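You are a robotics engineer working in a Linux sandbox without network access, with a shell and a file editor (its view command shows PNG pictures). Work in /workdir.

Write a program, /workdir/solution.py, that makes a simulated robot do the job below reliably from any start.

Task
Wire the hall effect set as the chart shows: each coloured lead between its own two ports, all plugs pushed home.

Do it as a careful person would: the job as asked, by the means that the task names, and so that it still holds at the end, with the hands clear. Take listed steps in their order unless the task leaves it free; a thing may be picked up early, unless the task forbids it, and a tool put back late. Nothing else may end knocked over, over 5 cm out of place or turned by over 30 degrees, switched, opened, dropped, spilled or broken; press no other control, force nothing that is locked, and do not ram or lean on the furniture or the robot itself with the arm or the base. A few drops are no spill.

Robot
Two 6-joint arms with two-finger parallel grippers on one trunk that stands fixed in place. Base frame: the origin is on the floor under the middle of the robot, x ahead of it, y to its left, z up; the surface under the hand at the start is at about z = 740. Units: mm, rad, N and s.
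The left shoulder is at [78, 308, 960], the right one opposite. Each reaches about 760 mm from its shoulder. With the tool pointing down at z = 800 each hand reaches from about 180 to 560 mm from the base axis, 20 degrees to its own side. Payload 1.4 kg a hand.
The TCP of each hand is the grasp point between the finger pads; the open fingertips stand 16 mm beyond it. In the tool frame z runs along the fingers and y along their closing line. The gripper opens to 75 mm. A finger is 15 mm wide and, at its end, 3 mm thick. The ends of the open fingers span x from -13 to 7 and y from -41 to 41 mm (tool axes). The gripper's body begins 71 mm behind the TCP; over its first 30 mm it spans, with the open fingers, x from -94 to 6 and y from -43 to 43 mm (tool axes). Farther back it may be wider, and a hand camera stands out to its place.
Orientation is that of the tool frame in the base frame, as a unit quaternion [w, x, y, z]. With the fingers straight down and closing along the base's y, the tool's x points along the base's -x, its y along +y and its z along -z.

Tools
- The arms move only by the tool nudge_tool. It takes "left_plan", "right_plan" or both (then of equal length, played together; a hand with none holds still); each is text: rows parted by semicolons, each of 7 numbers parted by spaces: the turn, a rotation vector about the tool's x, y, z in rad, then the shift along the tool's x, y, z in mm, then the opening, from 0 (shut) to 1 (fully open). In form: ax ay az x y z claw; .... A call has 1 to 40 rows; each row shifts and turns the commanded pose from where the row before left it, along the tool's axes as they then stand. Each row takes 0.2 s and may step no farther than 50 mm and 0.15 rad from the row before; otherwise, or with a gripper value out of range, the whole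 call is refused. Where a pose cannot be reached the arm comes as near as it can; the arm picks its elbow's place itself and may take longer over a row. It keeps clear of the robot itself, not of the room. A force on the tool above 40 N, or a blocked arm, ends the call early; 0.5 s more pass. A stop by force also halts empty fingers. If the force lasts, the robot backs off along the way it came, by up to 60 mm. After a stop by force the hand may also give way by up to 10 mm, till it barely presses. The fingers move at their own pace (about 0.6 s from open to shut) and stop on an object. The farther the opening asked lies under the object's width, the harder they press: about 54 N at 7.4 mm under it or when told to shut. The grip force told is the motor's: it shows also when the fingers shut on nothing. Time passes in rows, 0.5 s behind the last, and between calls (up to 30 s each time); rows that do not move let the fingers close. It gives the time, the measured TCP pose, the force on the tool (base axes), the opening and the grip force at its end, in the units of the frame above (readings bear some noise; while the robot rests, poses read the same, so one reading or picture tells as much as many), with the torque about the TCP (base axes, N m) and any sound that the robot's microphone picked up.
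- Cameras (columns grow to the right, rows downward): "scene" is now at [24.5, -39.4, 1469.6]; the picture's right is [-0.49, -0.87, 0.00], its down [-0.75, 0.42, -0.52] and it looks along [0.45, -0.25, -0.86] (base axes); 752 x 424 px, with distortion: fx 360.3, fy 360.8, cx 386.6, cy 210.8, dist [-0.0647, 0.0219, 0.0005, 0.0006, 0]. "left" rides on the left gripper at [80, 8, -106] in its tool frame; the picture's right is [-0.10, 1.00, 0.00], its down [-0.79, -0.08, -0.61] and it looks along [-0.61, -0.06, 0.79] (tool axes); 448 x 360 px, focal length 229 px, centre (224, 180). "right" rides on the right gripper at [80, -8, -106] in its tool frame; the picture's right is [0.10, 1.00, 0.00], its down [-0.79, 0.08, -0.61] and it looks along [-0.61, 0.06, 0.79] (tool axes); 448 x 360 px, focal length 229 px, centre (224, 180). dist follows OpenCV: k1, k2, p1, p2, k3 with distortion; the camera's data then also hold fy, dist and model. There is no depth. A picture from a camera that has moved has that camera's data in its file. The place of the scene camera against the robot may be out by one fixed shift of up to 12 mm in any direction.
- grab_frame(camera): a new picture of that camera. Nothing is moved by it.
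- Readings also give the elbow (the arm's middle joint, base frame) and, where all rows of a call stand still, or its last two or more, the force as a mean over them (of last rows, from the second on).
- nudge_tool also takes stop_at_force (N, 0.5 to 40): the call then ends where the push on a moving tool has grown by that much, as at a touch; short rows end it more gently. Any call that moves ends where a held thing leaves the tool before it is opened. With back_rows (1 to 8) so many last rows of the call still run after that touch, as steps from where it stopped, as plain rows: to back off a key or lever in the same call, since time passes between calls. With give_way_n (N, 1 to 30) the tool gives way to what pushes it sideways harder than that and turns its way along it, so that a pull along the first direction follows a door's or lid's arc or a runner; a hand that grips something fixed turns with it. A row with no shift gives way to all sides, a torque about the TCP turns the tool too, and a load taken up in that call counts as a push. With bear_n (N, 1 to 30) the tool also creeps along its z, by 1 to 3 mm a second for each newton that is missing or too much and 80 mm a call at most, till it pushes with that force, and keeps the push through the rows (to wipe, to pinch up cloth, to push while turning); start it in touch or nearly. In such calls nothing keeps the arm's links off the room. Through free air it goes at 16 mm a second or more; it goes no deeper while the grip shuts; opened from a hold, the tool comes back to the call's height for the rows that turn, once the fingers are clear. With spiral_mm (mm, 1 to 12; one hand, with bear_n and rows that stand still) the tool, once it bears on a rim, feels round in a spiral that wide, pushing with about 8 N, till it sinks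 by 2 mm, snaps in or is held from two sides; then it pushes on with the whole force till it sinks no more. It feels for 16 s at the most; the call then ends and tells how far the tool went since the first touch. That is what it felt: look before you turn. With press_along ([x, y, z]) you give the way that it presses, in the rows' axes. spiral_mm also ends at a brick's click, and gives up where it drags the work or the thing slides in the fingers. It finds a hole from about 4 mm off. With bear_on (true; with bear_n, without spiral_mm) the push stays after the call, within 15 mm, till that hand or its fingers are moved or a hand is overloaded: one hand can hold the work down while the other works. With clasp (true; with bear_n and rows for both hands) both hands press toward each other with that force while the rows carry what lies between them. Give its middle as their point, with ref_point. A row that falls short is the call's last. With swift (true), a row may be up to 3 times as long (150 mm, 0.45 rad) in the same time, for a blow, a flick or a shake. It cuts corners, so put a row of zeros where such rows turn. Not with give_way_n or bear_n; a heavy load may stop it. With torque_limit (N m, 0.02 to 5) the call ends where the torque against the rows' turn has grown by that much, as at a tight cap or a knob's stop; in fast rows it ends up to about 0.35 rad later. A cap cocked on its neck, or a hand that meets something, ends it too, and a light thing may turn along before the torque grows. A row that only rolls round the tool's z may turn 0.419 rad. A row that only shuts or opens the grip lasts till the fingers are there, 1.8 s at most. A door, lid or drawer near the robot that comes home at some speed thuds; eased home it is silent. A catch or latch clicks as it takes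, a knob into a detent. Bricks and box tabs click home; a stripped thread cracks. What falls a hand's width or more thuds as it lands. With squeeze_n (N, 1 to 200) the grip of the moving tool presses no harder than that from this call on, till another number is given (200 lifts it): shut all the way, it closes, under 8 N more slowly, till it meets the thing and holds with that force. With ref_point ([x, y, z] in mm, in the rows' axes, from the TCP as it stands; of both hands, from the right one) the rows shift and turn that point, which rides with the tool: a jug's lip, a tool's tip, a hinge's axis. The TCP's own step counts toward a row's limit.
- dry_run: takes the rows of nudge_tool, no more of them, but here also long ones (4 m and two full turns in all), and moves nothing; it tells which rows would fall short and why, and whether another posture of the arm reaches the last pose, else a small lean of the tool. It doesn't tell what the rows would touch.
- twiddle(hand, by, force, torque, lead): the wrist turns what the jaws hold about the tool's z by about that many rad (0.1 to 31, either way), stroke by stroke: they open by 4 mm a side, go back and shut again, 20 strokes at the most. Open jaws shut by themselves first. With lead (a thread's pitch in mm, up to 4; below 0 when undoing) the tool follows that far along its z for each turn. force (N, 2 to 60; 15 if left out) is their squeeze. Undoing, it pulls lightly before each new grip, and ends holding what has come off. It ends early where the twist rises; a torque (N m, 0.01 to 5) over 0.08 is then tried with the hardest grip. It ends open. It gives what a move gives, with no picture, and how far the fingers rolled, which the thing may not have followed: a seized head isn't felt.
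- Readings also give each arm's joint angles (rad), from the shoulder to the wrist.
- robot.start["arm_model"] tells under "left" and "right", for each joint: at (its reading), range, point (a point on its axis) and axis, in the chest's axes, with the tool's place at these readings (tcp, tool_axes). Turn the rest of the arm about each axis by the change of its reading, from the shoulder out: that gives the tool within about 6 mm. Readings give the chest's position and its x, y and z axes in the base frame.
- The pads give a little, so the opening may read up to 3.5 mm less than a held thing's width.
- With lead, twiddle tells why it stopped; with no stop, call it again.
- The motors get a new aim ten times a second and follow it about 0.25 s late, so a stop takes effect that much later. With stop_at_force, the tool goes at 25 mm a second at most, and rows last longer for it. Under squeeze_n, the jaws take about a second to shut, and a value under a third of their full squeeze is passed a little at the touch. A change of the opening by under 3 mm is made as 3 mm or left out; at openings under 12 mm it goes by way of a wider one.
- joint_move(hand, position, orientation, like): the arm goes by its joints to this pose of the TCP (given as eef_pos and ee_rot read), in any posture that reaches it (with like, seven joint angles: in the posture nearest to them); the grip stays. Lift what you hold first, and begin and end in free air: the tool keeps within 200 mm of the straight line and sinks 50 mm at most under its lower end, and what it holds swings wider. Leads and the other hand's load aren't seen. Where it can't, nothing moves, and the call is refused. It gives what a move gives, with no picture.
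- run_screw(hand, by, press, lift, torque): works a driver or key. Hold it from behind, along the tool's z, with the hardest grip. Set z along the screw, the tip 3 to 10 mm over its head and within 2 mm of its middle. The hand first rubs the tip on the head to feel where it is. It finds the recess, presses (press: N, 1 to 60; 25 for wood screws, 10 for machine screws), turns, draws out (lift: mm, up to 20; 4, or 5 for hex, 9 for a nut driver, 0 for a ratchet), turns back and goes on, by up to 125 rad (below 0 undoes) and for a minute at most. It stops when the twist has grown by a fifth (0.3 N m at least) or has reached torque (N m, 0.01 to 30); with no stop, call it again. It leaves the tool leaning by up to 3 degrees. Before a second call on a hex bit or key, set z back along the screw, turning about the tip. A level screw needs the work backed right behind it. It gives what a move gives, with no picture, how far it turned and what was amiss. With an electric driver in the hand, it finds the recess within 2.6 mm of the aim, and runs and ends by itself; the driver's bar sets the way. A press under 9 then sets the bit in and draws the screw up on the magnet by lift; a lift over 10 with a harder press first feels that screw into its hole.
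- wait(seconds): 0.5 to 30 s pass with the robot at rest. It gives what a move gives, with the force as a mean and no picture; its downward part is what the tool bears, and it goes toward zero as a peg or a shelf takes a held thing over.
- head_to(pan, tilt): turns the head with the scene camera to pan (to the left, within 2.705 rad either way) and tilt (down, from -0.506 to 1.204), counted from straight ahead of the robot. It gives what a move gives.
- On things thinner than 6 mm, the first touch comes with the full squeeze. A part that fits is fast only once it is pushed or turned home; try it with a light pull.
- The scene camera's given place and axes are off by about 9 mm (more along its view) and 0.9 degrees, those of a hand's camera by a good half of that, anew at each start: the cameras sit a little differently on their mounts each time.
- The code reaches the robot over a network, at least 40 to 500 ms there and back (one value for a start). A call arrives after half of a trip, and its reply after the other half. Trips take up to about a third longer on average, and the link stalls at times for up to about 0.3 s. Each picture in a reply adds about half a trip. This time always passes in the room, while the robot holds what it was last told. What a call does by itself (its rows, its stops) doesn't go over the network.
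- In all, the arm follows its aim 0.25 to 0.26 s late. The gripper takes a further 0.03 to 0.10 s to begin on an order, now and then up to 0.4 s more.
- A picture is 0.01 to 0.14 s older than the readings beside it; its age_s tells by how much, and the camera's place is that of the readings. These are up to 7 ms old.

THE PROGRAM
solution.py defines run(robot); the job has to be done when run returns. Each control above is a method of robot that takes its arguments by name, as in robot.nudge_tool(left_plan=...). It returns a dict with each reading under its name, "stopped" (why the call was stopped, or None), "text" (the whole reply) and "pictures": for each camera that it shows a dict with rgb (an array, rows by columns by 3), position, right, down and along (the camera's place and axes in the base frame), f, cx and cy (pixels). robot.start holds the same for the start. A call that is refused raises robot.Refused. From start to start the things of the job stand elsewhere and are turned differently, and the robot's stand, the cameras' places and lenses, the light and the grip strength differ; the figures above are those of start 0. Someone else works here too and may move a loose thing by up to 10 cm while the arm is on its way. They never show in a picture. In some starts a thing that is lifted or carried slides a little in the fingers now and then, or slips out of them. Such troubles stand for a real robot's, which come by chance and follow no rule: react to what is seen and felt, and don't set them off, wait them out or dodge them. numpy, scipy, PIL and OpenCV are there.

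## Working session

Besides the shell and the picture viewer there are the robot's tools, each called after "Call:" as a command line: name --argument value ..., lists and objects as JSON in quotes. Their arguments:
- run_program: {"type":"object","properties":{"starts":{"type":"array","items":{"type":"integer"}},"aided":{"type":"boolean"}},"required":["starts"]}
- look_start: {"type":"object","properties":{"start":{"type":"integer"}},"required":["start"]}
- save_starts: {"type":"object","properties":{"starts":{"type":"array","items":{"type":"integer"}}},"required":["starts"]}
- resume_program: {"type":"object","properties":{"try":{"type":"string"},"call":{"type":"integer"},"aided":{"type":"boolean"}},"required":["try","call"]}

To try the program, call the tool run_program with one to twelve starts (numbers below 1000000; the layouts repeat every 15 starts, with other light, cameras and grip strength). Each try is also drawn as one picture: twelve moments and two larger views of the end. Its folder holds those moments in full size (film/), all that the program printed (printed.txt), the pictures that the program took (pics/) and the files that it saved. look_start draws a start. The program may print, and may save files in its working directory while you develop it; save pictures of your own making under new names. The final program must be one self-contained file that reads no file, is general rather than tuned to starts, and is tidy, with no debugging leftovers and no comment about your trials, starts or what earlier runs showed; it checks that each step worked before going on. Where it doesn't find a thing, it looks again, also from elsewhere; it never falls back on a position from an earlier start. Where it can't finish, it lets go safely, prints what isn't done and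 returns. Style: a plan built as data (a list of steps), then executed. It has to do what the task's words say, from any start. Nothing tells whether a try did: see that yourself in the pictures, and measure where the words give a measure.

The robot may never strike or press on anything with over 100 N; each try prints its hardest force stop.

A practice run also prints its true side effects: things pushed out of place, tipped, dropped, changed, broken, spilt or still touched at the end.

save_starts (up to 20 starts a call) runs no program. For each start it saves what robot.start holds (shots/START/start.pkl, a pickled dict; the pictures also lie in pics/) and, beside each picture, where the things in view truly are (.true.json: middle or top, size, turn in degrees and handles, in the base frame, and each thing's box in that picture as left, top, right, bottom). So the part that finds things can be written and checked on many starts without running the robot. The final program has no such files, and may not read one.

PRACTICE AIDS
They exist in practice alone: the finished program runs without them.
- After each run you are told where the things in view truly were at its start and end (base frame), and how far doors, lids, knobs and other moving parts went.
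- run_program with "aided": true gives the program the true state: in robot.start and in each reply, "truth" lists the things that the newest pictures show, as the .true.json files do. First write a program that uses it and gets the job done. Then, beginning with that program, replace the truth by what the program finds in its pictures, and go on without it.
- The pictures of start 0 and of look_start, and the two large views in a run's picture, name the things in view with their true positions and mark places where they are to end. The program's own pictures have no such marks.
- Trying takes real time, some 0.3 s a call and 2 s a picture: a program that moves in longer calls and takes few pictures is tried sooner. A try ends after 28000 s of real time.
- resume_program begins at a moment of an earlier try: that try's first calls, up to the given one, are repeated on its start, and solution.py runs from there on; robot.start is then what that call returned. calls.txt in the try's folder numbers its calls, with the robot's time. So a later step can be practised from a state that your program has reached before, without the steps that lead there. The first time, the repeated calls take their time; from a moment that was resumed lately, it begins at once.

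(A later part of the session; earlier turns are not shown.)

```bash
cd /workdir && sed -n 330,684p src/g_job.py; cat src/h_run.py
```

```text
        self.arm.move(grip.tool(2), speed=50, rest=0)
        with contextlib.suppress(Trouble):
            self.arm.press([grip.tool()], -UP, 2.5, BETWEEN_TIPS)

    def is_holding(self):
        return self.held is not None and self.arm.opening == 0 and self.arm.width > self.grip.piece.widths[0] / 2

    def bring(self, *waypoints, speed, rest=1):
        """Moves what the hand holds, and checks that it is still there and that no cord holds the hand back."""
        self.arm.move(*waypoints, speed=speed, rest=rest)
        if not self.is_holding():
            raise Trouble(f"the {self.grip.piece.name} has left the fingers")
        short = np.linalg.norm(difference(self.arm.tool, waypoints[-1])[:3])
        if short > 14:
            raise Trouble(f"the hand is held back by {short:.0f} mm")

    def rising(self):
        """The waypoint, if one is needed, that takes the hand up over the other leads.

        A plug also goes backward and dips its pin, so that a cord which lies on the pin slides off.
        """
        tool, options = self.arm.tool, ((25, 0.45), (25, 0), (0, 0))
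        if tool[2, 3] >= CARRY_HEIGHT:
            return []
        for back, dip in options[2 if self.grip.piece.lead else self.grip.backward:]:
            up = tool @ self.held @ pose(-AHEAD * back, turn(LEFT * dip)) @ inverse(self.held)
            up[2, 3] = CARRY_HEIGHT
            if hand_is_clear(up, 11, []) and self.arm.can_move(up):
                return [up]
        return []

    def lift_out(self, path):
        """Lifts the held lead until it hangs free, then lays it down along a path."""
        self.bring(*self.rising(), *raising_path(self.arm, self.arm.tool), path[0], speed=170, rest=4)
        self.arm.move(*(tool for tool in path if self.arm.solve(tool) is not None), speed=150, rest=0)
        self.freed.add(self.grip.piece.colour)

    def draw_out(self, grip):
        """Lifts the held cord until its plug hangs free, and lets it down so that the plug lies ahead of the hand."""
        arm, cord = self.arm, grip.piece
        hanging = [shifted(arm.tool, UP * (cord.lead + 15)),
                   shifted(grip.tool(cord.lead + 35), heading(cord.yaw) * (cord.trail + 10))]
        hanging = [pose(tethered(tool[:3, 3], cord, self.anchors(cord.colour)), tool[:3, :3]) for tool in hanging]
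        hanging = [tool for tool in hanging if arm.solve(tool) is not None and hand_is_clear(tool, 0, self.filled)]
        self.bring(*(hanging or [grip.tool(CARRY_HEIGHT)]), speed=150, rest=3)
        self.bring(grip.tool(10), speed=110)
        self.release(grip)

    def set_down(self, grip):
        """Lays what the hand holds on the table."""
        self.bring(*self.rising(), grip.tool(CARRY_HEIGHT - 15), grip.tool(14), speed=170)
        self.touch_table(grip)
        self.release(grip)

    def release(self, grip):
        self.arm.grip(grip.opening)
        self.arm.move(grip.tool(35), speed=120, rest=0)
        self.laid.append(grip.piece.plug())

    def insert(self, port):
        """Brings the held plug to a port, feels for the hole and pushes it home; lays it down anew if that fails."""
        arm, taken, misses, bias = self.arm, self.held, [], np.zeros(2)
        reach = roll_for(arm, taken, port)
        if reach:
            self.approach(port, reach[0])
        for number in range(TRIES_FOR_PORT):
            reach = reach and self.look_at_plug(taken, 0.41 * (number > 1)) and roll_for(arm, self.held, port)
            if not reach:
                break
            roll, as_taken = reach[0], (arm.tool[:3, :3] @ (apply(self.held, PIN) - apply(taken, PIN)))[1:]
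            shift = likeliest_shift([(0.0, 1.0), (as_taken, 0.4 / (1 + np.sum(as_taken ** 2) / 16))],
                                    [self.pin_in(port, tool)[1:] for tool in misses])
            way = PIN_WAYS[self.jams.count(port) % len(PIN_WAYS)]
            way_in = [aimed(self.held, port, roll, depth, shift + bias + [0, over]) for depth, over in way]
            self.bring(*way_in, speed=70)
            self.standing.add(port)
            arm.move(aimed(self.held, port, roll, 3, shift + bias), speed=45, rest=0)
            tool, off = arm.tool, shift - self.pin_in(port)[1:]
            bias += 0.7 * np.clip(off, -5, 5) * (np.abs(off) > 1.2)
            arm.sounds.clear()
            met = self.shove(port, roll, 3)
            if met < 11 and self.sinks_in(port, roll, met):
                if self.seat(port, roll, (3,)):
                    return
                self.approach(port, roll)
            else:
                misses.append(tool)
                taken = felt_at(self.held, arm.mount, met) if 2.5 < abs(met + 0.5) < 8 else taken
                arm.relax()
                self.bring(shifted(arm.tool, -AHEAD * 18), aimed(self.held, port, roll, -27), speed=90)
                self.standing.remove(port)
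        self.lay_aside(port)
        raise Trouble(f"the plug did not go into port {PORT_NAMES[port]} as it was held")

    def regrip(self, port, gap):
        """Takes hold of the plug that stands in a port, gap mm short of home; gives the hand's roll."""
        self.park()
        lying, options = Plug(self.colour_of(port), [-120, PORTS[port, 1], SLEEVE_RADIUS], 0), []
        for grip in (Grip(arm, lying, tilt) for arm in self.arms for tilt in (0.5, 0.6)):
            held = grip.held() @ pose(UP * 3)
            if reach := roll_for(grip.arm, held, port):
                options.append((grip.cost + reach[1], grip, held, reach[0]))
        if not options:
            raise Trouble(f"no hand reaches port {PORT_NAMES[port]}")
        _, self.grip, self.held, roll = min(options, key=lambda option: option[0])
        arm, around = self.arm, aimed(self.held, port, roll, PIN_DEPTH - gap)
        arm.opening = 23.0
        arm.move(shifted(around, [-30, 0, 90]), shifted(around, turn([roll, 0, 0]) @ [-8, 0, 32]))
        arm.move(around, speed=70)
        arm.grip(0)
        if arm.width < Plug.widths[0]:
            self.let_go(roll)
            if port not in self.gaps(TRIOS[port // 3]):
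                self.standing.discard(port)
                self.filled.discard(port)
            raise Trouble(f"the fingers found no plug in port {PORT_NAMES[port]}")
        arm.sounds.clear()
        return roll

    def reseat(self, port):
        """Grips anew a plug that stands in a port short of home, and pushes it home.

        One that jams is taken out and inserted the other way round the cord that it has pinched. If it jams again,
        it is laid down, and that cord's lead is unplugged to be wired later.
        """
        self.inspected = set()
        if self.seat(port, self.regrip(port, 5.0), PULLING_FORCES):
            return
        self.jams.append(port)
        if self.jams.count(port) % len(PIN_WAYS):
            self.insert(port)
        else:
            self.lay_aside(port)
            self.clear(port)

    def clear(self, port):
        """Unplugs the nearer end of the lead whose cord most likely lies across a port."""
        self.survey(self.colour_of(port))
        signs = self.seen.in_front_of(port)

        def unlikeliness(other):
            colour = self.colour_of(other)
            return abs(PORTS[other, 1] - PORTS[port, 1]) / 200 - signs[colour] + 0.6 * self.unplugged.count(colour)

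        suspects = self.filled.difference(self.chart[self.colour_of(port)])
        if suspects:
            other = min(suspects, key=unlikeliness)
            self.unplugged.append(self.colour_of(other))
            self.unplug(other)
            self.lay_aside(other)

    def start_over(self, port):
        """Unplugs a lead whose other end cannot be got in, and lifts it clear so that it untwists and lies anew."""
        colour = self.colour_of(port)
        self.setbacks[colour] = 0
        self.survey(colour)
        self.unplug(port)
        for action, argument in self.plan_lift(self.grip, self.chart[colour]) or [(self.lay_aside, port)]:
            action(argument)

    def unplug(self, port):
        self.inspected = set()
        roll = self.regrip(port, 1.5)
        self.filled.remove(port)
        self.standing.add(port)
        self.take_out(port, roll, PULLING_FORCES)

    def lay_aside(self, port):
        """Lays the held plug down where it can be taken to its port again."""
        self.set_down(next(self.settings_down(self.grip, port), self.grip))

    def press_again(self, port, gap):
        """Grips anew a plug that has snapped in, and pushes it the rest of the way."""
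        roll = self.regrip(port, gap + 1.5)
        for force in SEATING_FORCES[:3]:
            self.shove(port, roll, force, WIGGLE)
        self.let_go(roll)

    def approach(self, port, roll):
        before = aimed(self.held, port, roll, -27)
        self.bring(*self.rising(), shifted(before, [-18, 0, 45]), before, speed=190)

    def look_at_plug(self, taken, least_fit):
        """Looks at the sockets and at how the plug sits in the fingers; false if it sits unclearly or has slid."""
        view, hidden = self.arm.look(self.open_ports(), empty=False)
        ground = np.median(view.rgb[table_mask(view, hidden)], axis=0)
        seen, fit = fit_held_plug(view.moved(self.arm.mount), ground, self.grip.piece.colour, taken)
        self.held = seen if fit > 0.26 else taken
        return self.arm.width > Plug.widths[0] and max(fit, 0) >= least_fit

    def pin_in(self, port, tool=None):
        """Where the tip of the held plug's pin is, or was at another pose of the tool, from the mouth of a port."""
        return apply((self.arm.tool if tool is None else tool) @ self.held, PIN) - PORTS[port]

    def shove(self, port, roll, force, wiggle=None):
        """Pushes the held plug toward a port (below 0: pulls it), perhaps wiggling it; gives the pin's depth."""
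        leans = [(0, 0)]
        if wiggle:
            leans += [*(wiggle * heading(angle)[:2] for angle in np.arange(9) * math.pi / 4), (0, 0)]
        (depth, *shift), way = self.pin_in(port), np.sign(force)
        tools = [aimed(self.held, port, roll, depth + 3 * way, shift, (dip - SAG * force, yaw)) for dip, yaw in leans]
        try:
            self.arm.press(tools, AHEAD * way, abs(force), apply(self.held, PIN))
        except Trouble:
            force = 3 * way
        return self.pin_in(port)[0] - GIVE * force

    def sinks_in(self, port, roll, met):
        """Whether the pin, which met something at that depth, gives way to a push, as it does only in the hole."""
        depth = self.shove(port, roll, 11)
        if 0.4 < depth - met < 2.5 and depth < 8:
            depth = self.shove(port, roll, 13, WIDE_WIGGLE)
        return depth - met > 2.5 or depth > 8 or self.arm.has_heard("snap")

    def seat(self, port, roll, pulls):
        """Pushes a plug home and lets go of it (true) or, if it does not snap in, takes it out again (false)."""
        if not self.push_home(port, roll):
            self.take_out(port, roll, pulls)
            return False
        self.standing.remove(port)
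        self.filled.add(port)
        self.let_go(roll)
        return True

    def take_out(self, port, roll, pulls):
        if not self.pull_out(port, roll, pulls):
            self.let_go(roll)
            raise Trouble(f"the plug stands in port {PORT_NAMES[port]} short of home")
        self.standing.remove(port)

    def push_home(self, port, roll):
        """Pushes harder and harder until the plug snaps in, and then once more; gives whether it did.

        A hand that goes on beyond home without a snap has lost its hold, and stops.
        """
        for force in SEATING_FORCES:
            depth = self.shove(port, roll, force, WIGGLE)
            if self.arm.has_heard("snap"):
                self.shove(port, roll, min(force + 3, 22))
                return True
            if depth > PIN_DEPTH + 6:
                break
        return False

    def pull_out(self, port, roll, forces):
        """Pulls harder and harder until the hand comes away; gives whether it did so with the plug."""
        self.arm.relax()
        start = self.pin_in(port)[0]
        for force in forces:
            if self.shove(port, roll, -force, WIGGLE) < start - 12:
                self.arm.relax()
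                return self.is_holding()
        return False

    def let_go(self, roll):
        self.held = None
        self.arm.relax()
        self.arm.grip(23.0)
        self.arm.move(shifted(self.arm.tool, turn([roll, 0, 0]) @ [-14, 0, 32]), speed=100, rest=0)

    def recover(self):
        """Opens the fingers; what they hold, unless it sticks in a port, is first put back or else straight down."""
        taken = self.standing | self.filled
        if self.is_holding() and all(np.linalg.norm(self.pin_in(port) - AHEAD * 12) > 16 for port in taken):
            self.mishaps.append(self.grip.piece)
            with contextlib.suppress(Trouble):
                self.set_down(self.grip)
            below = self.grip.moved_to(self.grip.piece.at(self.arm.tool[:3, 3]))
            if self.is_holding() and below.is_possible(self.filled):
                with contextlib.suppress(Trouble):
                    self.set_down(below)
        if self.grip and self.arm.opening == 0:
            self.arm.grip(22.0)

    # the steps of the plan

    def work_on(self, colour, loops=()):
        """Does the next thing for a lead; if that fails, says why and lets go safely."""
        self.tries += 1
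        try:
            for action, argument in self.next_actions(colour, loops):
                action(argument)
        except Trouble as trouble:
            print(f"{colour} lead: {trouble}")
            self.setbacks[colour] += len(self.open_ports(colour)) == 1
            self.recover()

    def reorder(self, rank):
        """Sorts the leads from this rank on; gives those that are still to be wired, with their loose plugs."""
        waiting = [colour for colour in self.order[rank:] if self.open_ports(colour)]
        if not waiting:
            return []
        survey = Survey(next(self.scene_views())[0])
        plugs = {colour: survey.plugs(colour)[:len(self.open_ports(colour))] for colour in waiting}
        order = best_order(plugs, self.chart, self.wired)
        self.order[rank:] = [*order, *(colour for colour in self.order[rank:] if colour not in order)]
        return [(colour, plugs[colour]) for colour in order]

    def choose_lead(self, rank):
        """Settles which lead comes next, and first stows any that would get trapped under the coming loops."""
        coming = []
        for colour, plugs in self.reorder(rank):
            may_move = not self.anchors(colour) and self.stowed.count(colour) < TRIES_TO_STOW
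            if may_move and gets_trapped(plugs, self.loops, coming):
                self.stowed.append(colour)
                self.work_on(colour, coming)
                self.freed.discard(colour)
                return self.choose_lead(rank)
            coming.append(self.chart[colour])

    def wire(self, rank):
        """Works on a lead until both its plugs are home."""
        for _ in range(TRIES_FOR_LEAD):
            if self.open_ports(self.order[rank]) and self.tries < TRIES_IN_ALL:
                self.work_on(self.order[rank])

    def gaps(self, ports):
        """How far the plugs in neighbouring ports stand out beyond the deepest of them, where that is seen clearly."""
        arm = self.arms[int(PORTS[ports[0], 1] < 0)]
        seen = {port: [] for port in ports if port in self.filled | self.standing}
        self.park()
        way_in = [-60, 0, 40]
        for beyond in (72, 52, 62, 90):
            tool = looking_along(arm, arm.outward * (np.abs(PORTS[ports, 1]).max() + beyond))
            if any(len(gaps) < 2 for gaps in seen.values()) and arm.can_move(shifted(tool, way_in), tool):
                arm.opening = 15.0
                arm.move(shifted(tool, way_in), tool)
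                (view, _), way_in = arm.look([]), UP * 0
                outs = {port: out for port in seen if (out := standing_out(view, port)) is not None}
                deepest = [out for out in outs.values() if out < min(outs.values()) + 0.8]
                for port, out in outs.items():
                    seen[port].append(out - min(np.mean(deepest), 3.0))
        return {port: np.median(gaps) for port, gaps in seen.items() if gaps}

    def inspect(self, ports):
        """Looks whether the plugs in neighbouring ports are fully home, and pushes those in doubt once more."""
        if self.inspected.issuperset(ports):
            return
        gaps = self.gaps(ports)
        doubtful = [port for port in ports if port in self.filled and gaps.get(port, math.inf) > DOUBTFUL_GAP]
        for port in doubtful:
            self.press_again(port, gaps.get(port, 2.0))
        for port, gap in (self.gaps(ports) if doubtful else gaps).items():
            if port in self.filled and gap > OPEN_GAP:
                print(f"The plug in port {PORT_NAMES[port]} stands {gap:.1f} mm short of home.")
                self.filled.remove(port)
                self.standing.add(port)
        self.inspected.update(ports)

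    def report(self):
        if self.chart is None:
            print("Not done: no lead is wired.")
        for colour in COLOURS if self.chart else []:
            for port in self.open_ports(colour):
                print(f"Not done: the {colour} lead is not plugged into port {PORT_NAMES[port]}.")


# ---------------------------------------------------------------- the plan

PASSES = 4
Step = collections.namedtuple("Step", "name action arguments is_vital", defaults=((), False))


def make_plan(job):
    """The job as a list of steps. Wiring and inspecting are repeated; they do nothing where all is well."""
    plan = [Step("find the set and read its chart", job.find_set, is_vital=True)]
    plan += [Step(f"calibrate the {arm.side} arm", job.calibrate, (arm,), is_vital=True) for arm in job.arms]
    for _ in range(PASSES):
        for rank in range(len(COLOURS)):
            plan += [Step(f"choose lead {rank + 1}", job.choose_lead, (rank,)),
                     Step(f"wire lead {rank + 1}", job.wire, (rank,))]
        plan += [Step(f"inspect the plugs from port {PORT_NAMES[trio[0]]} on", job.inspect, (trio,)) for trio in TRIOS]
    return plan


def perform(job, step):
    """Carries out a step, and if it fails, lets go safely and tries once more; gives whether it worked."""
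    for _ in range(2):
        try:
            step.action(*step.arguments)
            return True
        except Exception as trouble:
            print(f"Could not {step.name}: {trouble!r}")
            with contextlib.suppress(Trouble, job.robot.Refused):
                job.recover()
    return False


def run(robot):
    job = Job(robot)
    for step in make_plan(job):
        if not perform(job, step) and step.is_vital:
            break
    perform(job, Step("take the hands clear", job.park))
    job.report()
```

```bash
cd /workdir && cat an24.py; echo ------; cat an25.py; echo -----; cat dev/harness.py; echo ----; cat dev/m1.py; cat b.sh; cat logs.py
```

```text
# measured gaps against the true depth, and what came before short plugs
import glob,re,sys,collections,numpy as np
G=collections.defaultdict(list); homes=collections.defaultdict(list); left=[]; again=[]
for pre in sys.argv[1:]:
  for run in sorted(glob.glob(f'runs/{pre}_*')):
    short={}; last=None; L=open(run+'/printed.txt').read().splitlines()
    for i,s in enumerate(L):
        if m:=re.match(r'\s+MOVED #\d+ (\w+) (\S+) \S+ -> \[([\d.]+)',s):
            short[m[2]]=round(543-float(m[3]))%50
            if last and short[m[2]]: homes['short'].append((run[5:],m[2],short[m[2]],last))
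        if s.startswith('    home'): last=s.strip()
        if 'press_again' in s: last='again'; again.append(run)
        if s.startswith('    gaps'):
            w=s.split()[2:]
            for p,g in zip(w[::2],w[1::2]):
                if p in('GUARD','SHIELD'): G['green'].append(float(g) if g!='?' else np.nan)
                else: G[short.get(p,0)].append(float(g) if g!='?' else np.nan)
    left+=[(run[5:],p,v) for p,v in short.items() if v]
for k,v in G.items():
    v=np.array(v); print(k,len(v),'unseen',np.isnan(v).sum(), np.sort(v[~np.isnan(v)]).round(2) if len(v)<40 else ('pct 50 80 90 95 99',np.nanpercentile(v,[50,80,90,95,99]).round(2)))
print('left short',left); print('again',len(again))
for h in homes['short']: print(*h)
------
# per-view gaps in the inspection pictures of logged runs
from lib import *
rows=[]
for run in sys.argv[1:]:
    st,LOG=load(run); bench=None
    for l in LOG:
        if l['kind']=='pic' and 'frame' in l and l['args'][0]==([],):
            v=View(l['pic']).moved(l['frame']); y=v.frame[1,3]; out=1 if l['cam']=='left' else -1
            trio=min([t for t in TRIOS if (PORTS[t[0],1]<0)==(out<0)],key=lambda t:abs(out*y-np.abs(PORTS[t,1]).max()-65))
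            beyond=out*y-np.abs(PORTS[trio,1]).max(); order=sorted(trio,key=lambda p:-abs(PORTS[p,1]))
            outs=[standing_out(v,p) for p in order]; true=[]
            for p in order:
                w=apply(l['bench'],PORTS[p]); T=[t['centre'] for t in l['truth'] if t['name'].endswith('plug') and abs(t['centre'][2]-776)<4 and abs(t['centre'][1]-w[1])<22]
                true.append((543-T[0][0])%50 if T else np.nan)
            rows.append((run[5:],l['call'],TRIOS.index(trio),beyond,[np.nan if o is None else o for o in outs],true))
pickle.dump(rows,open('/tmp/an25_%s.pkl'%sys.argv[1][5:],'wb'))
-----

import pickle, time, sys
np.set_printoptions(suppress=True, linewidth=200, precision=2)
LOG = []
FILES = [open('log.pkl', 'wb')]
def flush(keep=0):
    while len(LOG) > keep:
        if FILES[-1].tell() > 25e6: FILES[-1].close(); FILES.append(open(f'log{len(FILES)}.pkl', 'wb'))
        pickle.dump(LOG.pop(0), FILES[-1])
    FILES[-1].flush()
HOME = {}
def watch(spy):
    job = JOBS[-1] if JOBS else None
    if not (job and job.bench is not None and spy.truth): return
    for t in spy.truth:
        if not t['name'].endswith(' plug'): continue
        p = apply(inverse(job.bench), t['centre'])
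        for port in job.filled:
            colour = next(c for c in COLOURS if port in job.chart[c])
            if t['name'].startswith(colour) and abs(p[1] - PORTS[port, 1]) < 22 and abs(p[2] - 35) < 12 and p[0] > -50:
                if HOME.get(port) != t['centre'][0]:
                    if port in HOME or t['centre'][0] % 50 != 43: print(f'    MOVED #{spy.calls} {colour} {PORT_NAMES[port]} {HOME.get(port)} -> {t["centre"]}')
                    HOME[port] = t['centre'][0]
JOBS = []
_init = Job.__init__
def init(self, robot): _init(self, robot); JOBS.append(self)
Job.__init__ = init
def note(kind, **kw): flush(6); LOG.append(dict(kind=kind, **kw))
class Spy:
    def __init__(self, robot):
        self.robot, self.start, self.Refused = robot, robot.start, robot.Refused; self.time = 0; self.calls = 0; self.job = None; self.truth = robot.start.get('truth'); pickle.dump(robot.start, FILES[0])
    def __getattr__(self, name):
        def call(**kw):
            r = getattr(self.robot, name)(**kw); self.calls += 1
            self.time = r.get('time', self.time); self.truth = r.get('truth', self.truth)
            if name == 'grab_frame': self.pic = r['pictures'][kw['camera']]; note('pic', cam=kw['camera'], pic=self.pic, truth=r.get('truth'), call=self.calls, time=self.time)
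            else: note('call', name=name, kw=kw, call=self.calls, time=self.time, reply={k: v for k, v in r.items() if k != 'pictures'})
            watch(self)
            for line in r.get('text', '').splitlines():
                if line.startswith('heard') and 'snap' not in line: print('   ', self.calls, line)
            if r.get('stopped') and 'blocked' not in r['stopped']: print('   ', self.calls, r['stopped'][:100])
            return r
        return call
_look = Arm.look
def look(self, *a, **k):
    before = self.tool; e0 = self.calibration.errors.copy(); d0 = self.calibration.doubt.copy()
    v, h = _look(self, *a, **k)
    LOG[-1].update(q=self.q.copy(), c=self.command.copy(), width=self.width, frame=v.frame, tool=self.tool, before=before, mount=self.mount, bench=self.bench, bench0=self.calibration.bench, sockets=self.sockets, errors=self.calibration.errors.copy(), e0=e0, d0=d0, args=(a, k))
    return v, h
Arm.look = look
_follow = Arm.follow
def follow(self, path, rest=1):
    q0, c0, j0, lag = self.q.copy(), self.command.copy(), self.joints, {w: l.copy() for w, l in self.lag.items()}
    n = self.robot.calls
    _follow(self, path, rest)
    if self.robot.calls > n + 2: print(f'    astray #{n + 1} {self.side} now', difference(self.chain.forward(self.joints), self.chain.forward(path[-1]))[:3].round(0))
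    note('move', side=self.side, q0=q0, c0=c0, j0=j0, lag=lag, path=np.array(path), q=self.q.copy(), c=self.command.copy(), joints=self.joints, rest=rest, time=self.reply['time'],
         err=difference(self.chain.forward(self.joints), self.chain.forward(path[-1])))
Arm.follow = follow
def save(robot): flush()
def truth_of(job):
    a = job.arm; T = [t for t in (job.robot.truth or []) if t['name'] == job.grip.piece.colour + ' plug']
    if not T: return None
    tcp = a.chain.forward(a.q)[:3, 3]; t = min(T, key=lambda t: np.linalg.norm(np.array(t['centre']) - tcp))
    return t['centre'], t['yaw'], t.get('tilt')
def traced(name):
    f = getattr(Job, name)
    def g(self, *a, **k):
        d = a[0]
        if isinstance(d, Grip): d = f'{d.arm.side} {d.piece} tilt {d.tilt} back {d.backward} cost {d.cost:.1f}' + f' lead {d.piece.lead:.0f} plug {d.piece.plug().position[:2].round()}' * bool(d.piece.lead)
        elif isinstance(d, list): d = d[0][:3, 3]
        print(f'[{self.robot.time:.0f} #{self.robot.calls}] {name} {d}'); note('step', name=name, arg=str(d), call=self.robot.calls, time=self.robot.time)
        r = f(self, *a, **k)
        if name == 'pick' and (self.grip.risk > 2 or self.grip.piece.lead): print(f'    held risk {self.grip.risk:.1f} width {self.arm.width}')
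        return r
    setattr(Job, name, g)
for _n in ('pick', 'lift_out', 'set_down', 'draw_out', 'insert', 'reseat', 'press_again', 'clear', 'start_over'): traced(_n)
FIT = []
_fit = fit_held_plug
def fit_held_plug(view, ground, colour, held):
    r = _fit(view, ground, colour, held); FIT[:] = r; return r
_measure = Job.look_at_plug
def look_at_plug(self, taken, least):
    r = _measure(self, taken, least); d = inverse(taken) @ FIT[0]
    for l in LOG[-1:]:
        if l['kind'] == 'pic': l.update(held0=taken.copy(), held=self.held.copy(), colour=self.grip.piece.colour, true=truth_of(self), fit=FIT[1])
    LOOK[:] = [f'#{self.robot.calls} fit {FIT[1]:.2f} pitch {math.degrees(math.asin(d[2, 0])):.0f} pin {(apply(d, PIN) - PIN).round(1)} sock {len(self.arm.sockets)}']
    if not (r and roll_for(self.arm, self.held, 5 if self.arm.outward > 0 else 6)): print('    look', *LOOK, truth_of(self) or '', self.arm.width)
    return r
Job.look_at_plug = look_at_plug
SEQ, LOOK, TOUCH = [], [], []
_shove = Job.shove
def shove(self, port, roll, force, wiggle=None):
    TOUCH[:] = self.pin_in(port), truth_of(self)
    d = _shove(self, port, roll, force, wiggle)
    if force == 3 and d >= 11: print('    nothing met', PORT_NAMES[port], d)
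    SEQ.append(f"{force}{'W' if wiggle == WIDE_WIGGLE else ''}:{d:.1f}" + '!' * bool(self.arm.has_heard('snap')) + (f"({(truth_of(self)[0][0] - 18) % 50 - 25:.0f})" if truth_of(self) else ''))
    return d
Job.shove = shove
_sinks = Job.sinks_in
def sinks_in(self, port, roll, met):
    t0, tr0 = TOUCH; SEQ[:] = SEQ[-1:]
    r = _sinks(self, port, roll, met)
    note('push', port=port, side=self.arm.side, roll=roll, touch=t0, true0=tr0, seq=list(SEQ), ok=r, true1=truth_of(self), colour=self.grip.piece.colour, held=self.held.copy(), call=self.robot.calls)
    print('    try', PORT_NAMES[port], *LOOK, 'roll', abs(roll), 'touch', t0.round(1), tr0 or '', *SEQ, 'IN' if r else 'miss'); SEQ.clear()
    return r
Job.sinks_in = sinks_in
_home = Job.push_home
def push_home(self, port, roll):
    r = _home(self, port, roll); print('    home', *SEQ, *['UNSEATED'] * (not r)); note('home', seq=list(SEQ), port=port, colour=self.grip.piece.colour); SEQ.clear()
    return r
Job.push_home = push_home
_pull = Job.pull_out
def pull_out(self, port, roll, forces):
    r = _pull(self, port, roll, forces); print('    pull', *SEQ, 'OUT' if r else 'STAYS', truth_of(self) or ''); SEQ.clear()
    return r
Job.pull_out = pull_out
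_report = Job.report
def report(self):
    _report(self); self.robot.job = self
    for v, _ in itertools.islice(self.scene_views(), 1): pass
Job.report = report
_gaps = Job.gaps
def gaps(self, ports):
    r = _gaps(self, ports); print(f'    gaps #{self.robot.calls}', *[f'{PORT_NAMES[p]} {r[p]:.2f}' if p in r else f'{PORT_NAMES[p]} ?' for p in ports]); return r
Job.gaps = gaps
----
import traceback
_run = run
def run(robot):
    robot = Spy(robot)
    try:
        _run(robot)
        end = f'FILLED {len(robot.job.filled)} time {robot.time:.0f} calls {robot.calls}'
    except Exception as e:
        print(traceback.format_exc()); end = 'CRASH ' + repr(e)[:150]
    finally: save(robot)
    print(' ' * 2600)
    print(end)
#!/bin/bash
cd /workdir; cat src/*.py dev/harness.py dev/$1.py > solution.py; python3 -m py_compile solution.py && echo built
import pickle,glob
def load(run):
    items=[]
    for name in sorted(glob.glob(run+'/log*.pkl'),key=lambda n:(len(n),n)):
        with open(name,'rb') as f:
            while True:
                try: items.append(pickle.load(f))
                except Exception: break
    if isinstance(items[0],tuple): return items[0]
    return items[0],items[1:]
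```

```bash
cd /workdir && cat src/e_arm.py
```

```text
# ---------------------------------------------------------------- the arms

JOINTS = [0, 1, 3, 4, 5, 6]                                            # places of the real joints in the readings
STIFFNESS = np.array([80e3, 80e3, 80e3, 10e3, 10e3, 10e3])             # N mm / rad
FRICTION_LAG = np.array([0.007, 0.026, 0.019, 0.026, 0.018, 0.016])    # first guess of what a joint trails by
JOINT_TOLERANCE = np.array([0.0008, 0.001, 0.001, 0.002, 0.002, 0.006])
JOINT_MARGIN = np.array([0.1, 0.1, 0.1, 0.14, 0.14, 0.16])
STRAIGHT_ELBOW = 0.62                                                  # the elbow is kept more bent than this
ASTRAY = 8.0                                                           # more than friction keeps the tool off its goal
FULL_OPENING = 75.0
OFFSET, GAIN, PLAY, LOCAL, MOUNT, BENCH = (slice(k, k + 6) for k in range(0, 36, 6))
ERROR_SPREAD = np.r_[[0.025, 0.04, 0.04, 0.06, 0.06, 0.06], [0.025] * 6, [0.0015] * 6,
                     [0.002, 0.0015, 0.0015, 0.003, 0.003, 0.003],
                     [4, 4, 4, 0.007, 0.007, 0.007], [22, 18, 3, 0.001, 0.001, 0.018]]


class Trouble(Exception):
    """A step did not work out; the message says what was seen or felt."""


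class Chain:
    """Kinematics of one arm in the base frame."""

    def __init__(self, model, chest):
        self.axes = np.array([unit(model["axis"][j]) for j in JOINTS])
        self.points = np.array([model["point"][j] for j in JOINTS]) + chest
        self.zero = np.array([model["at"][j] for j in JOINTS])
        u, _, vt = np.linalg.svd(np.array(model["tool_axes"]).T)
        self.tool = pose(np.array(model["tcp"]) + chest, u @ vt)
        self.low, self.high = np.array([model["range"][j] for j in JOINTS]).T

    def frames(self, q):
        """Tool pose, joint axes and points on them."""
        rotation, shift = np.eye(3), np.zeros(3)
        axes, points = np.empty((6, 3)), np.empty((6, 3))
        for j in range(6):
            axes[j], points[j] = rotation @ self.axes[j], rotation @ self.points[j] + shift
            rotation = rotation @ turn(self.axes[j] * (q[j] - self.zero[j]))
            shift = points[j] - rotation @ self.points[j]
        return pose(shift, rotation) @ self.tool, axes, points

    def forward(self, q):
        return self.frames(q)[0]

    def jacobian(self, q):
        tool, axes, points = self.frames(q)
        return tool, np.vstack([np.cross(axes, tool[:3, 3] - points).T, axes.T])

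    def solve(self, target, q):
        """Joint angles for a pose, in the posture of q; None where they would come near a limit."""
        q = np.array(q, float)
        for _ in range(18):
            tool, jacobian = self.jacobian(q)
            step = np.linalg.lstsq(jacobian, difference(target, tool), rcond=None)[0]
            size = np.abs(step).max()
            q += step * min(1.0, 0.5 / max(size, 1e-9))
            q[2] = max(q[2], STRAIGHT_ELBOW)
            if size < 1e-4:
                return q if np.all((q > self.low + JOINT_MARGIN) & (q < self.high - JOINT_MARGIN)) else None
        return None


class Calibration:
    """A Kalman filter over what makes an arm's readings differ from where it is on the bench.

    Each joint has an offset, a gain error, some play, and a local error that fades as the arm travels.
    """

    def __init__(self, chain, camera, middle):
        self.chain, self.camera, self.middle = chain, camera, middle
        self.bench = np.eye(4)
        self.errors = np.zeros(len(ERROR_SPREAD))
        self.errors[PLAY] = 0.002
        self.doubt = np.diag(ERROR_SPREAD ** 2)

    def joints(self, errors, q, taken_up):
        return q + errors[OFFSET] + errors[LOCAL] + errors[GAIN] * (q - self.middle) - errors[PLAY] * taken_up

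    def reading(self, joints, taken_up):
        errors = self.errors
        scaled = joints - errors[OFFSET] - errors[LOCAL] + errors[GAIN] * self.middle + errors[PLAY] * taken_up
        return scaled / (1 + errors[GAIN])

    def bench_pose(self, errors):
        return self.bench @ small_pose(errors[BENCH])

    def tool(self, errors, q, taken_up):
        return inverse(self.bench_pose(errors)) @ self.chain.forward(self.joints(errors, q, taken_up))

    def mount(self, errors):
        return self.camera @ small_pose(errors[MOUNT])

    def travel(self, angle):
        kept = np.ones(len(self.errors))
        kept[LOCAL] = math.exp(-angle / 0.5)
        self.errors = self.errors * kept
        self.doubt = self.doubt * np.outer(kept, kept) + np.diag(ERROR_SPREAD ** 2 * (1 - kept ** 2))

    def spread(self, measure):
        """Standard deviations of a function of the errors."""
        root = np.linalg.cholesky(self.doubt)
        value = measure(self.errors)
        return np.linalg.norm([(measure(self.errors + 0.01 * column) - value) * 100 for column in root.T], axis=0)

    def learn(self, misfit, limit=5.0):
        """Takes in a measurement, given as its misfit in standard deviations, unless it belies what is known."""
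        root = np.linalg.cholesky(self.doubt)
        fit = least_squares(lambda z: np.r_[z, misfit(self.errors + root @ z)], np.zeros(len(root)),
                            method="lm", max_nfev=400)
        count = len(fit.fun) - len(root)
        if 2 * fit.cost > limit ** 2 + 2 * count:
            return False
        self.errors = self.errors + root @ fit.x
        self.doubt = root @ np.linalg.inv(fit.jac.T @ fit.jac) @ root.T
        return True


class Arm:
    """One arm, steered in the bench frame, with its errors and its friction made up for joint by joint."""

    def __init__(self, robot, side):
        self.robot, self.side, self.outward = robot, side, 1 if side == "left" else -1
        self.chain = Chain(robot.start["arm_model"][side], np.round(robot.start["chest position"]))
        self.sounds, self.sockets, self.other = [], {}, None
        self.read(robot.start)
        self.command, self.opening = self.q.copy(), FULL_OPENING
        self.lag = {1: FRICTION_LAG.copy(), -1: -FRICTION_LAG}
        at_work = pose([430, self.outward * 170, 800], hand_rotation(0, 0.5))
        out_of_view = pose([230, self.outward * 480, 980], hand_rotation(self.outward * 0.6, 0))
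        self.middle = self.chain.solve(at_work, [0.3, 0.4, 1.9, 0.4, 1.6, 0])
        self.parked = self.chain.solve(out_of_view, self.middle)
        camera = inverse(self.chain.forward(self.q)) @ camera_pose(robot.start["pictures"][side])
        self.calibration = Calibration(self.chain, camera, self.middle)

    # where the arm is

    def read(self, reply):
        """Takes in the readings; the tool's pose is read more finely than the joints, so it refines them."""
        self.reply = reply
        self.sounds += [line for line in reply["text"].splitlines() if line.startswith("heard")]
        q = np.array(reply[self.side + "_joint angles"])[JOINTS]
        tool, jacobian = self.chain.jacobian(q)
        read = pose(reply[self.side + "_eef_pos"], from_quaternion(reply[self.side + "_ee_rot"]))
        weights = np.array([10, 10, 10, 1000, 1000, 1000.0])
        rows = np.vstack([jacobian * weights[:, None], np.eye(6) * 1200])
        self.q = q + np.linalg.lstsq(rows, np.r_[difference(read, tool) * weights, np.zeros(6)], rcond=None)[0]
        self.width = reply[self.side + "_grip_width"]

    @property
    def taken_up(self):
        """To which side each joint's play is taken up."""
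        return np.clip((self.command - self.q) / FRICTION_LAG * 2, -1, 1)

    @property
    def joints(self):
        return self.calibration.joints(self.calibration.errors, self.q, self.taken_up)

    @property
    def tool(self):
        return self.calibration.tool(self.calibration.errors, self.q, self.taken_up)

    @property
    def mount(self):
        return self.calibration.mount(self.calibration.errors)

    @property
    def bench(self):
        return self.calibration.bench_pose(self.calibration.errors)

    def solve(self, tool, near=None):
        return self.chain.solve(self.bench @ tool, self.middle if near is None else near)

    # commands

    def rows(self, commands, longest=1.0):
        """Rows of nudge_tool that lead the commanded pose through these joint angles."""
        rows, last = [], self.chain.forward(self.command)
        for command in commands:
            start, goal = last, self.chain.forward(command)
            step = difference(goal, start) / longest
            count = max(1, math.ceil(max(np.linalg.norm(step[:3]) / 48, np.linalg.norm(step[3:]) / 0.145)))
            for k in range(1, count + 1):
                following = between(start, goal, k / count)
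                local = inverse(last) @ following
                numbers = [*turn_vector(local[:3, :3]), *local[:3, 3], self.opening / FULL_OPENING]
                rows.append(" ".join(f"{n:.6f}" for n in numbers))
                last = following
        return rows

    def play(self, commands):
        """Runs the commands; where the robot cuts them short, takes up its command anew and raises Trouble."""
        commands = [np.clip(c, self.chain.low + 0.005, self.chain.high - 0.005) for c in commands]
        rows, before = self.rows(commands), self.q
        for first in range(0, len(rows), 40):
            self.read(self.robot.nudge_tool(**{self.side + "_plan": ";".join(rows[first:first + 40])}))
            lines = self.reply["text"].splitlines()
            amiss = self.reply["stopped"] or next((line for line in lines if "out of reach" in line), None)
            if amiss:
                self.hold_here()
                raise Trouble(f"{self.side} arm: {amiss}")
        self.command = commands[-1]
        self.calibration.travel(np.linalg.norm(self.q - before))

    def has_heard(self, word):
        return any(word in sound for sound in self.sounds)

    def hold_here(self):
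        """Makes the pose where the arm is its commanded pose; the robot does the same to the other arm."""
        tool = self.chain.forward(self.q)
        self.command = self.q.copy()
        try:
            self.read(self.robot.joint_move(hand=self.side, position=[float(v) for v in tool[:3, 3]],
                                            orientation=to_quaternion(tool[:3, :3]),
                                            like=self.reply[self.side + "_joint angles"]))
        except self.robot.Refused as refusal:
            print(f"{self.side} arm: {refusal}")
        self.other.read(self.reply)
        self.other.command = self.other.q.copy()

    def lead(self, path):
        """Commands that make the joints follow a path, each ahead of it by its lag, and the way each goes last."""
        commands, command, expected, ways = [], self.command.copy(), self.joints, np.zeros(6, int)
        for joints in path:
            moving = np.abs(joints - expected) > JOINT_TOLERANCE
            ways = np.where(moving, np.sign(joints - expected), ways)
            command = np.where(moving, self.command_for(joints, ways), command)
            expected = np.where(moving, joints, expected)
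            commands.append(command)
        return commands, ways

    def command_for(self, joints, ways):
        return self.calibration.reading(joints, ways) + np.where(ways > 0, self.lag[1], self.lag[-1]) * np.abs(ways)

    def follow(self, path, rest=1):
        """Follows a path of joint angles; at rest, it goes again if it is astray, or else learns the lags anew."""
        before = self.q
        commands, ways = self.lead(path)
        self.play(commands + commands[-1:] * rest)
        off = difference(self.chain.forward(self.joints), self.chain.forward(path[-1]))[:3]
        if rest and np.linalg.norm(off) > ASTRAY:
            self.hold_here()
            self.play(self.lead(self.timed([self.joints, path[-1]], 100.0))[0])
        elif rest:
            second_half = path[-1] - path[len(path) // 2]
            for way in (1, -1):
                seen = way * np.clip(way * (self.command - self.q), 0.3 * FRICTION_LAG, 2 * FRICTION_LAG)
                moved = (ways == way) & (way * (self.q - before) > 0.004) & (way * second_half >= 0)
                self.lag[way] = np.where(moved, 0.4 * self.lag[way] + 0.6 * seen, self.lag[way])

    def route(self, waypoints, start=None):
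        """Joint angles along straight lines through waypoints (poses or joint angles); None if one is out of reach."""
        path = [self.joints if start is None else start]
        for waypoint in waypoints:
            first, last = path[-1], waypoint if waypoint.ndim == 1 else self.solve(waypoint)
            if last is None:
                return None
            ends = self.chain.forward(first), self.chain.forward(last)
            count = math.ceil(np.linalg.norm(difference(*ends)[:3]) / 70)
            for share in np.arange(1, count) / max(count, 1):
                plain = first + (last - first) * share
                on_line = pose(between(*ends, share)[:3, 3], self.chain.forward(plain)[:3, :3])
                straight = self.chain.solve(on_line, plain)
                path.append(plain if straight is None or np.abs(straight - plain).max() > 0.6 else straight)
            path.append(last)

    def timed(self, path, speed):
        """A path cut into rows, eased in and out; speed is the top speed in mm a second."""
        tools = [self.chain.forward(joints) for joints in path]
        steps = [difference(b, a) for a, b in zip(tools, tools[1:])]
        lengths = np.r_[0, np.cumsum([max(np.linalg.norm(s[:3]), 330 * np.linalg.norm(s[3:]), 1e-6) for s in steps])]
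        count = math.ceil(lengths[-1] / (speed * 0.2)) + 2
        pace = np.minimum(np.minimum(np.arange(1, count + 1) / 2, np.arange(count, 0, -1) / 3), 1)
        along = np.cumsum(pace) / pace.sum() * lengths[-1]
        return np.stack([np.interp(along, lengths, angles) for angles in np.transpose(path)], axis=1)

    def move(self, *waypoints, speed=220.0, rest=1):
        path = self.route(waypoints)
        if path is None:
            raise Trouble(f"{self.side} arm cannot reach {np.round(waypoints[-1][:3, 3])}")
        self.follow(self.timed(path, speed), rest)

    def can_move(self, *waypoints):
        """Whether the waypoints are in reach, with the arm clear of the robot itself."""
        path = self.route(waypoints)
        if path is None:
            return False
        stride = math.ceil(len(path) / 30)
        rows = self.rows([self.calibration.reading(joints, 0) for joints in [*path[1::stride], path[-1]]], 20)
        return "fall short" not in self.robot.dry_run(**{self.side + "_plan": ";".join(rows)})["text"]

    def press(self, tools, way, force, point):
        """Goes through poses against a contact at a point of the tool, pushing with force N along way."""
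        way, joints, ways, commands = self.bench[:3, :3] @ way, self.joints, self.taken_up, []
        for tool in tools:
            last, joints = joints, self.solve(tool, joints)
            if joints is None:
                raise Trouble(f"{self.side} arm is at the end of its reach")
            frame, jacobian = self.chain.jacobian(joints)
            motion = np.linalg.solve(jacobian, np.r_[way, 0, 0, 0]) + (joints - last if commands else 0)
            ways = np.where(np.abs(motion) > 2e-4, np.sign(motion), ways)
            load = jacobian.T @ np.r_[way, np.cross(frame[:3, :3] @ point, way)] * force / STIFFNESS
            commands.append(self.command_for(joints, ways) + load)
        self.play(commands * 2 if len(commands) == 1 else commands)

    def relax(self):
        """Eases off any push."""
        self.play([self.command + (self.q - self.command) * share for share in (0.4, 0.75, 1.0)])

    def grip(self, opening):
        """Works the fingers; a jolt as they meet something halts them, so then they are told again."""
        self.opening = opening
        try:
            self.play([self.command] * 2)
        except Trouble:
            self.play([self.command] * 2)

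    def learn_table(self, q, taken_up):
        """Refines the calibration by readings at which the fingertips stood on the table."""
        calibration = self.calibration
        calibration.learn(lambda errors: apply(calibration.tool(errors, q, taken_up), BETWEEN_TIPS)[2:] / 1.2, 3.0)

    # looking

    def look(self, open_ports, empty=True):
        """A picture of the hand's camera in the bench frame and where the hand hides it; refines the calibration."""
        view = View(self.robot.grab_frame(camera=self.side)["pictures"][self.side], self.mount)
        if empty:
            self.learn_fingertips(view)
        hidden = hand_mask(view.moved(self.mount), self.width)
        self.sockets = self.learn_sockets(view, hidden, open_ports)
        return view.moved(self.camera(self.calibration.errors)), hidden

    def camera(self, errors):
        return self.calibration.tool(errors, self.q, self.taken_up) @ self.calibration.mount(errors)

    def learn_fingertips(self, view):
        """Refines the camera's pose on the tool by the fingertips in its picture."""
        def expected(errors, points):
            return view.moved(self.calibration.mount(errors)).project(points)

        spread = self.calibration.spread(lambda errors: expected(errors, FINGER_TIP)).max()
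        tips = find_fingertips(view, self.width, int(min(4 + 3 * spread, 22)))
        points, pixels = np.array([on_finger(FINGER_TIP, self.width, way) for way in tips]), list(tips.values())
        if tips:
            self.calibration.learn(lambda errors: (expected(errors, points) - pixels).ravel() / 0.7)

    def learn_sockets(self, view, hidden, open_ports):
        """Refines the calibration by the open sockets in a picture; gives the pixels of those that it has used."""
        calibration = self.calibration
        view = view.moved(self.camera(calibration.errors))
        ahead = view.frame[:3, 3] * [0, 1, 0] + UP * PORT_HEIGHT
        doubt = 0.015 + 3.5 * calibration.spread(lambda errors: unit(apply(inverse(self.camera(errors)), ahead))).max()
        steps = int(calibration.spread(lambda errors: self.camera(errors)[:1, 3])[0] / 7)
        sockets = max((find_sockets(view.moved(shifted(view.frame, AHEAD * 17 * step)), hidden, open_ports, doubt)
                       for step in sorted(range(-steps, steps + 1), key=abs)), key=len)
        ports, pixels = list(sockets), list(sockets.values())

        def misfit(errors):
            return (view.moved(self.camera(errors)).project(PORTS[ports]) - pixels).ravel() / 0.6

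        if doubt < 0.12:
            enough = len(ports) >= (1 if doubt < 0.06 else 2)
        else:
            enough = len(ports) >= 4 and len(set(ON_STAGE[ports])) == 2
        return sockets if enough and calibration.learn(misfit) else {}
```

```bash
cd /workdir && python3 an24.py 028 030 034 038; grep -n "def standing_out" -B3 -A45 src/d_plugs.py; grep -n "def looking_along" -A14 src/f_plan.py; df -h /workdir | tail -1
```

```text
green 122 unseen 0 ('pct 50 80 90 95 99', array([-0.08,  0.05,  0.16,  0.24,  0.69]))
0 578 unseen 5 ('pct 50 80 90 95 99', array([0.05, 0.33, 0.57, 0.81, 1.05]))
1 13 unseen 0 [0.14 0.29 0.4  0.56 0.87 1.11 1.12 1.37 1.52 1.69 1.99 2.01 2.04]
2 1 unseen 0 [1.8]
left short [('028_start61', 'FIELD', 1), ('028_start63', '3', 1), ('030_start73', '4', 1), ('030_start74', '4', 1), ('034_start93', 'LO', 1)]
again 26
028_start60 2 1 home 14:15.7!(-1) 17:15.9!(-1)
028_start61 FIELD 1 home 14:11.5(-5) 17:13.2(-3) 20:15.9!(-1) 22:15.8!(-1)
028_start63 3 1 home 14:9.7(-5) 17:10.3(-5) 20:10.3(-4) 22:10.7(-4) 24:13.9!(-1) 22:14.6!(-1)
030_start66 PROBE 1 home 14:12.5(-4) 17:16.2!(-1) 20:16.1!(-1)
030_start73 2 1 home 14:15.4!(-1) 17:15.2!(-1)
030_start73 4 1 home 14:15.8(-2) 17:16.7!(-1) 20:16.8!(-1)
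030_start74 4 1 home 14:15.4!(-1) 17:15.2!(-1)
034_start92 3 34 home 14:13.8!(0) 17:13.5!(0)
034_start93 OUT- 2 home 14:9.7(-5) 17:10.0(-4) 20:12.4!(-2) 22:12.7!(-2)
034_start93 LO 1 home 14:12.7(-4) 17:12.9(-4) 20:15.4!(-2) 22:15.4!(-1)
034_start93 OUT- 1 again
034_start96 OUT+ 1 home 14:13.3(-4) 17:15.9(-2) 20:16.8!(-1) 22:16.6!(-1)
034_start98 OUT- 1 home 14:9.4!(-1) 17:11.7!(-1)
038_start117 FIELD 1 home 14:11.2(-4) 17:14.6!(-1) 20:14.7!(-1)
038_start117 PROBE 1 home 14:9.2(-5) 17:9.5(-4) 20:12.7!(-1) 22:12.7!(-1)
038_start119 PROBE 1 home 14:13.8(-6) 17:14.6(-5) 20:15.2(-4) 22:15.1(-4) 24:18.1!(-1) 22:18.4!(-1)
345-              (np.array([[-18, 3.75, 0], [-20, 3.5, 0], [-22, 3.25, 0]]), LEFT, 0.3)]
346-
347-
348:def standing_out(view, port):
349-    """How far the plug in a port stands out from home, in a picture from over the row; None if it is unclear."""
350-    side = unit(np.cross(view.frame[:3, 3] - PORTS[port], AHEAD))
351-    outs, fits = np.arange(-6, 15, 0.2), 0.0
352-    middles = plane_grid(PORTS[port] - AHEAD * SLEEVE_END, -AHEAD, side, outs, np.arange(-9, 9, 0.3))[:, :, None]
353-    for (points, outward, weight), way in itertools.product(SIDE_EDGES, (-1, 1)):
354-        axes = np.array([AHEAD, side * way, np.cross(AHEAD, side)])
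355-        inside, outside = (sample(view.rgb, view.project(middles + (points + outward * d) @ axes)) for d in (-0.7, 0.7))
356-        contrast = (inside - outside) / (inside + outside + 40).mean(axis=-1, keepdims=True)
357-        step = np.linalg.norm(contrast.mean(axis=2), axis=-1)
358-        fits = fits + weight * step / (step + 0.25) / (2 * sum(weight for *_, weight in SIDE_EDGES))
359-    row, column = np.unravel_index(fits.argmax(), fits.shape)
360-    clear = fits.max() > max(0.33, 0.045 + fits[:, np.abs(outs - outs[column]) > 2.6].max())
361-    return outs[column] + 0.2 * peak_offset(fits, row, column)[1] if clear else None
362-
363-
364-class Survey:
365-    """What a scene picture shows of the leads."""
366-
367-    def __init__(self, view):
368-        self.view, self.shares = view, table_shares(view, 15)
369-        beyond = ~mat_mask(view, self.shares["white"])
370-        self.shares["white"][beyond] = self.shares["black"][beyond] = np.nan
371-        pixels = view.project(table_area(-340, 0, -420, 420)[::4, ::4])
372-        self.maps = {colour: np.nan_to_num(sample(cv2.dilate(np.nan_to_num(share), np.ones((2, 2))), pixels)) > 0.45
373-                     for colour, share in self.shares.items()}
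374-
375-    def plugs(self, colour):
376-        """The loose plugs of a colour, the surest first; beyond the mat only those whose cord is seen."""
377-        share = self.shares[colour]
378-
379-        def is_loose(plug):
380-            x, y, _ = plug.position
381-            off_boxes = max(x + 20, apply(plug.frame, AHEAD * PIN_TIP)[0] - 3) < 0 or abs(y) > ROW_END
382-            return off_boxes and (abs(y) < MAT_END - 10 or len(plug.cord(self.view, share, 100)) > 18)
383-
384-        found = find_plugs(self.view, share, colour, table_area(MAT_FRONT - 20, 60, -MAT_END - 80, MAT_END + 80), 10)
385-        return [plug for plug in found if plug.score > 0.5 and is_loose(plug)]
386-
387-    def cords(self, colour, plugs, anchors):
388-        """Straight bits of a lead's cord, traced from its loose plugs and, less surely, from the port that holds it."""
389-        share = self.shares[colour]
390-        traces = [(plug.cord(self.view, share, 200), -BOOT_END, 0.7) for plug in plugs]
391-        for anchor in anchors:
392-            start = self.view.on_plane(self.view.project(anchor), np.zeros(3), UP)
393-            points = trace_cord(self.view, share, start, math.pi, CORD_LENGTH)
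196:def looking_along(arm, y):
197-    """The tool's pose with its camera over the plugs at y, looking along the row toward the other arm."""
198-    rotation = turn(-LEFT * 0.4) @ hand_rotation(-arm.outward * math.pi / 2, 0.45)
199-    return pose([-16, y, 104] - (rotation @ arm.mount[:3, 3]) * [1, 1, 0], rotation)
200-
201-
202-def tethered(point, piece, anchors):
203-    """The nearest point to which a piece of a lead can go without pulling at an end that is plugged in."""
204-    for anchor in anchors:
205-        point = anchor + (point - anchor) * min(1.0, (CORD_LENGTH - 25 - piece.lead) / np.linalg.norm(point - anchor))
206-    return point
/dev/vda        252G  9.2G   72G  12% /
```

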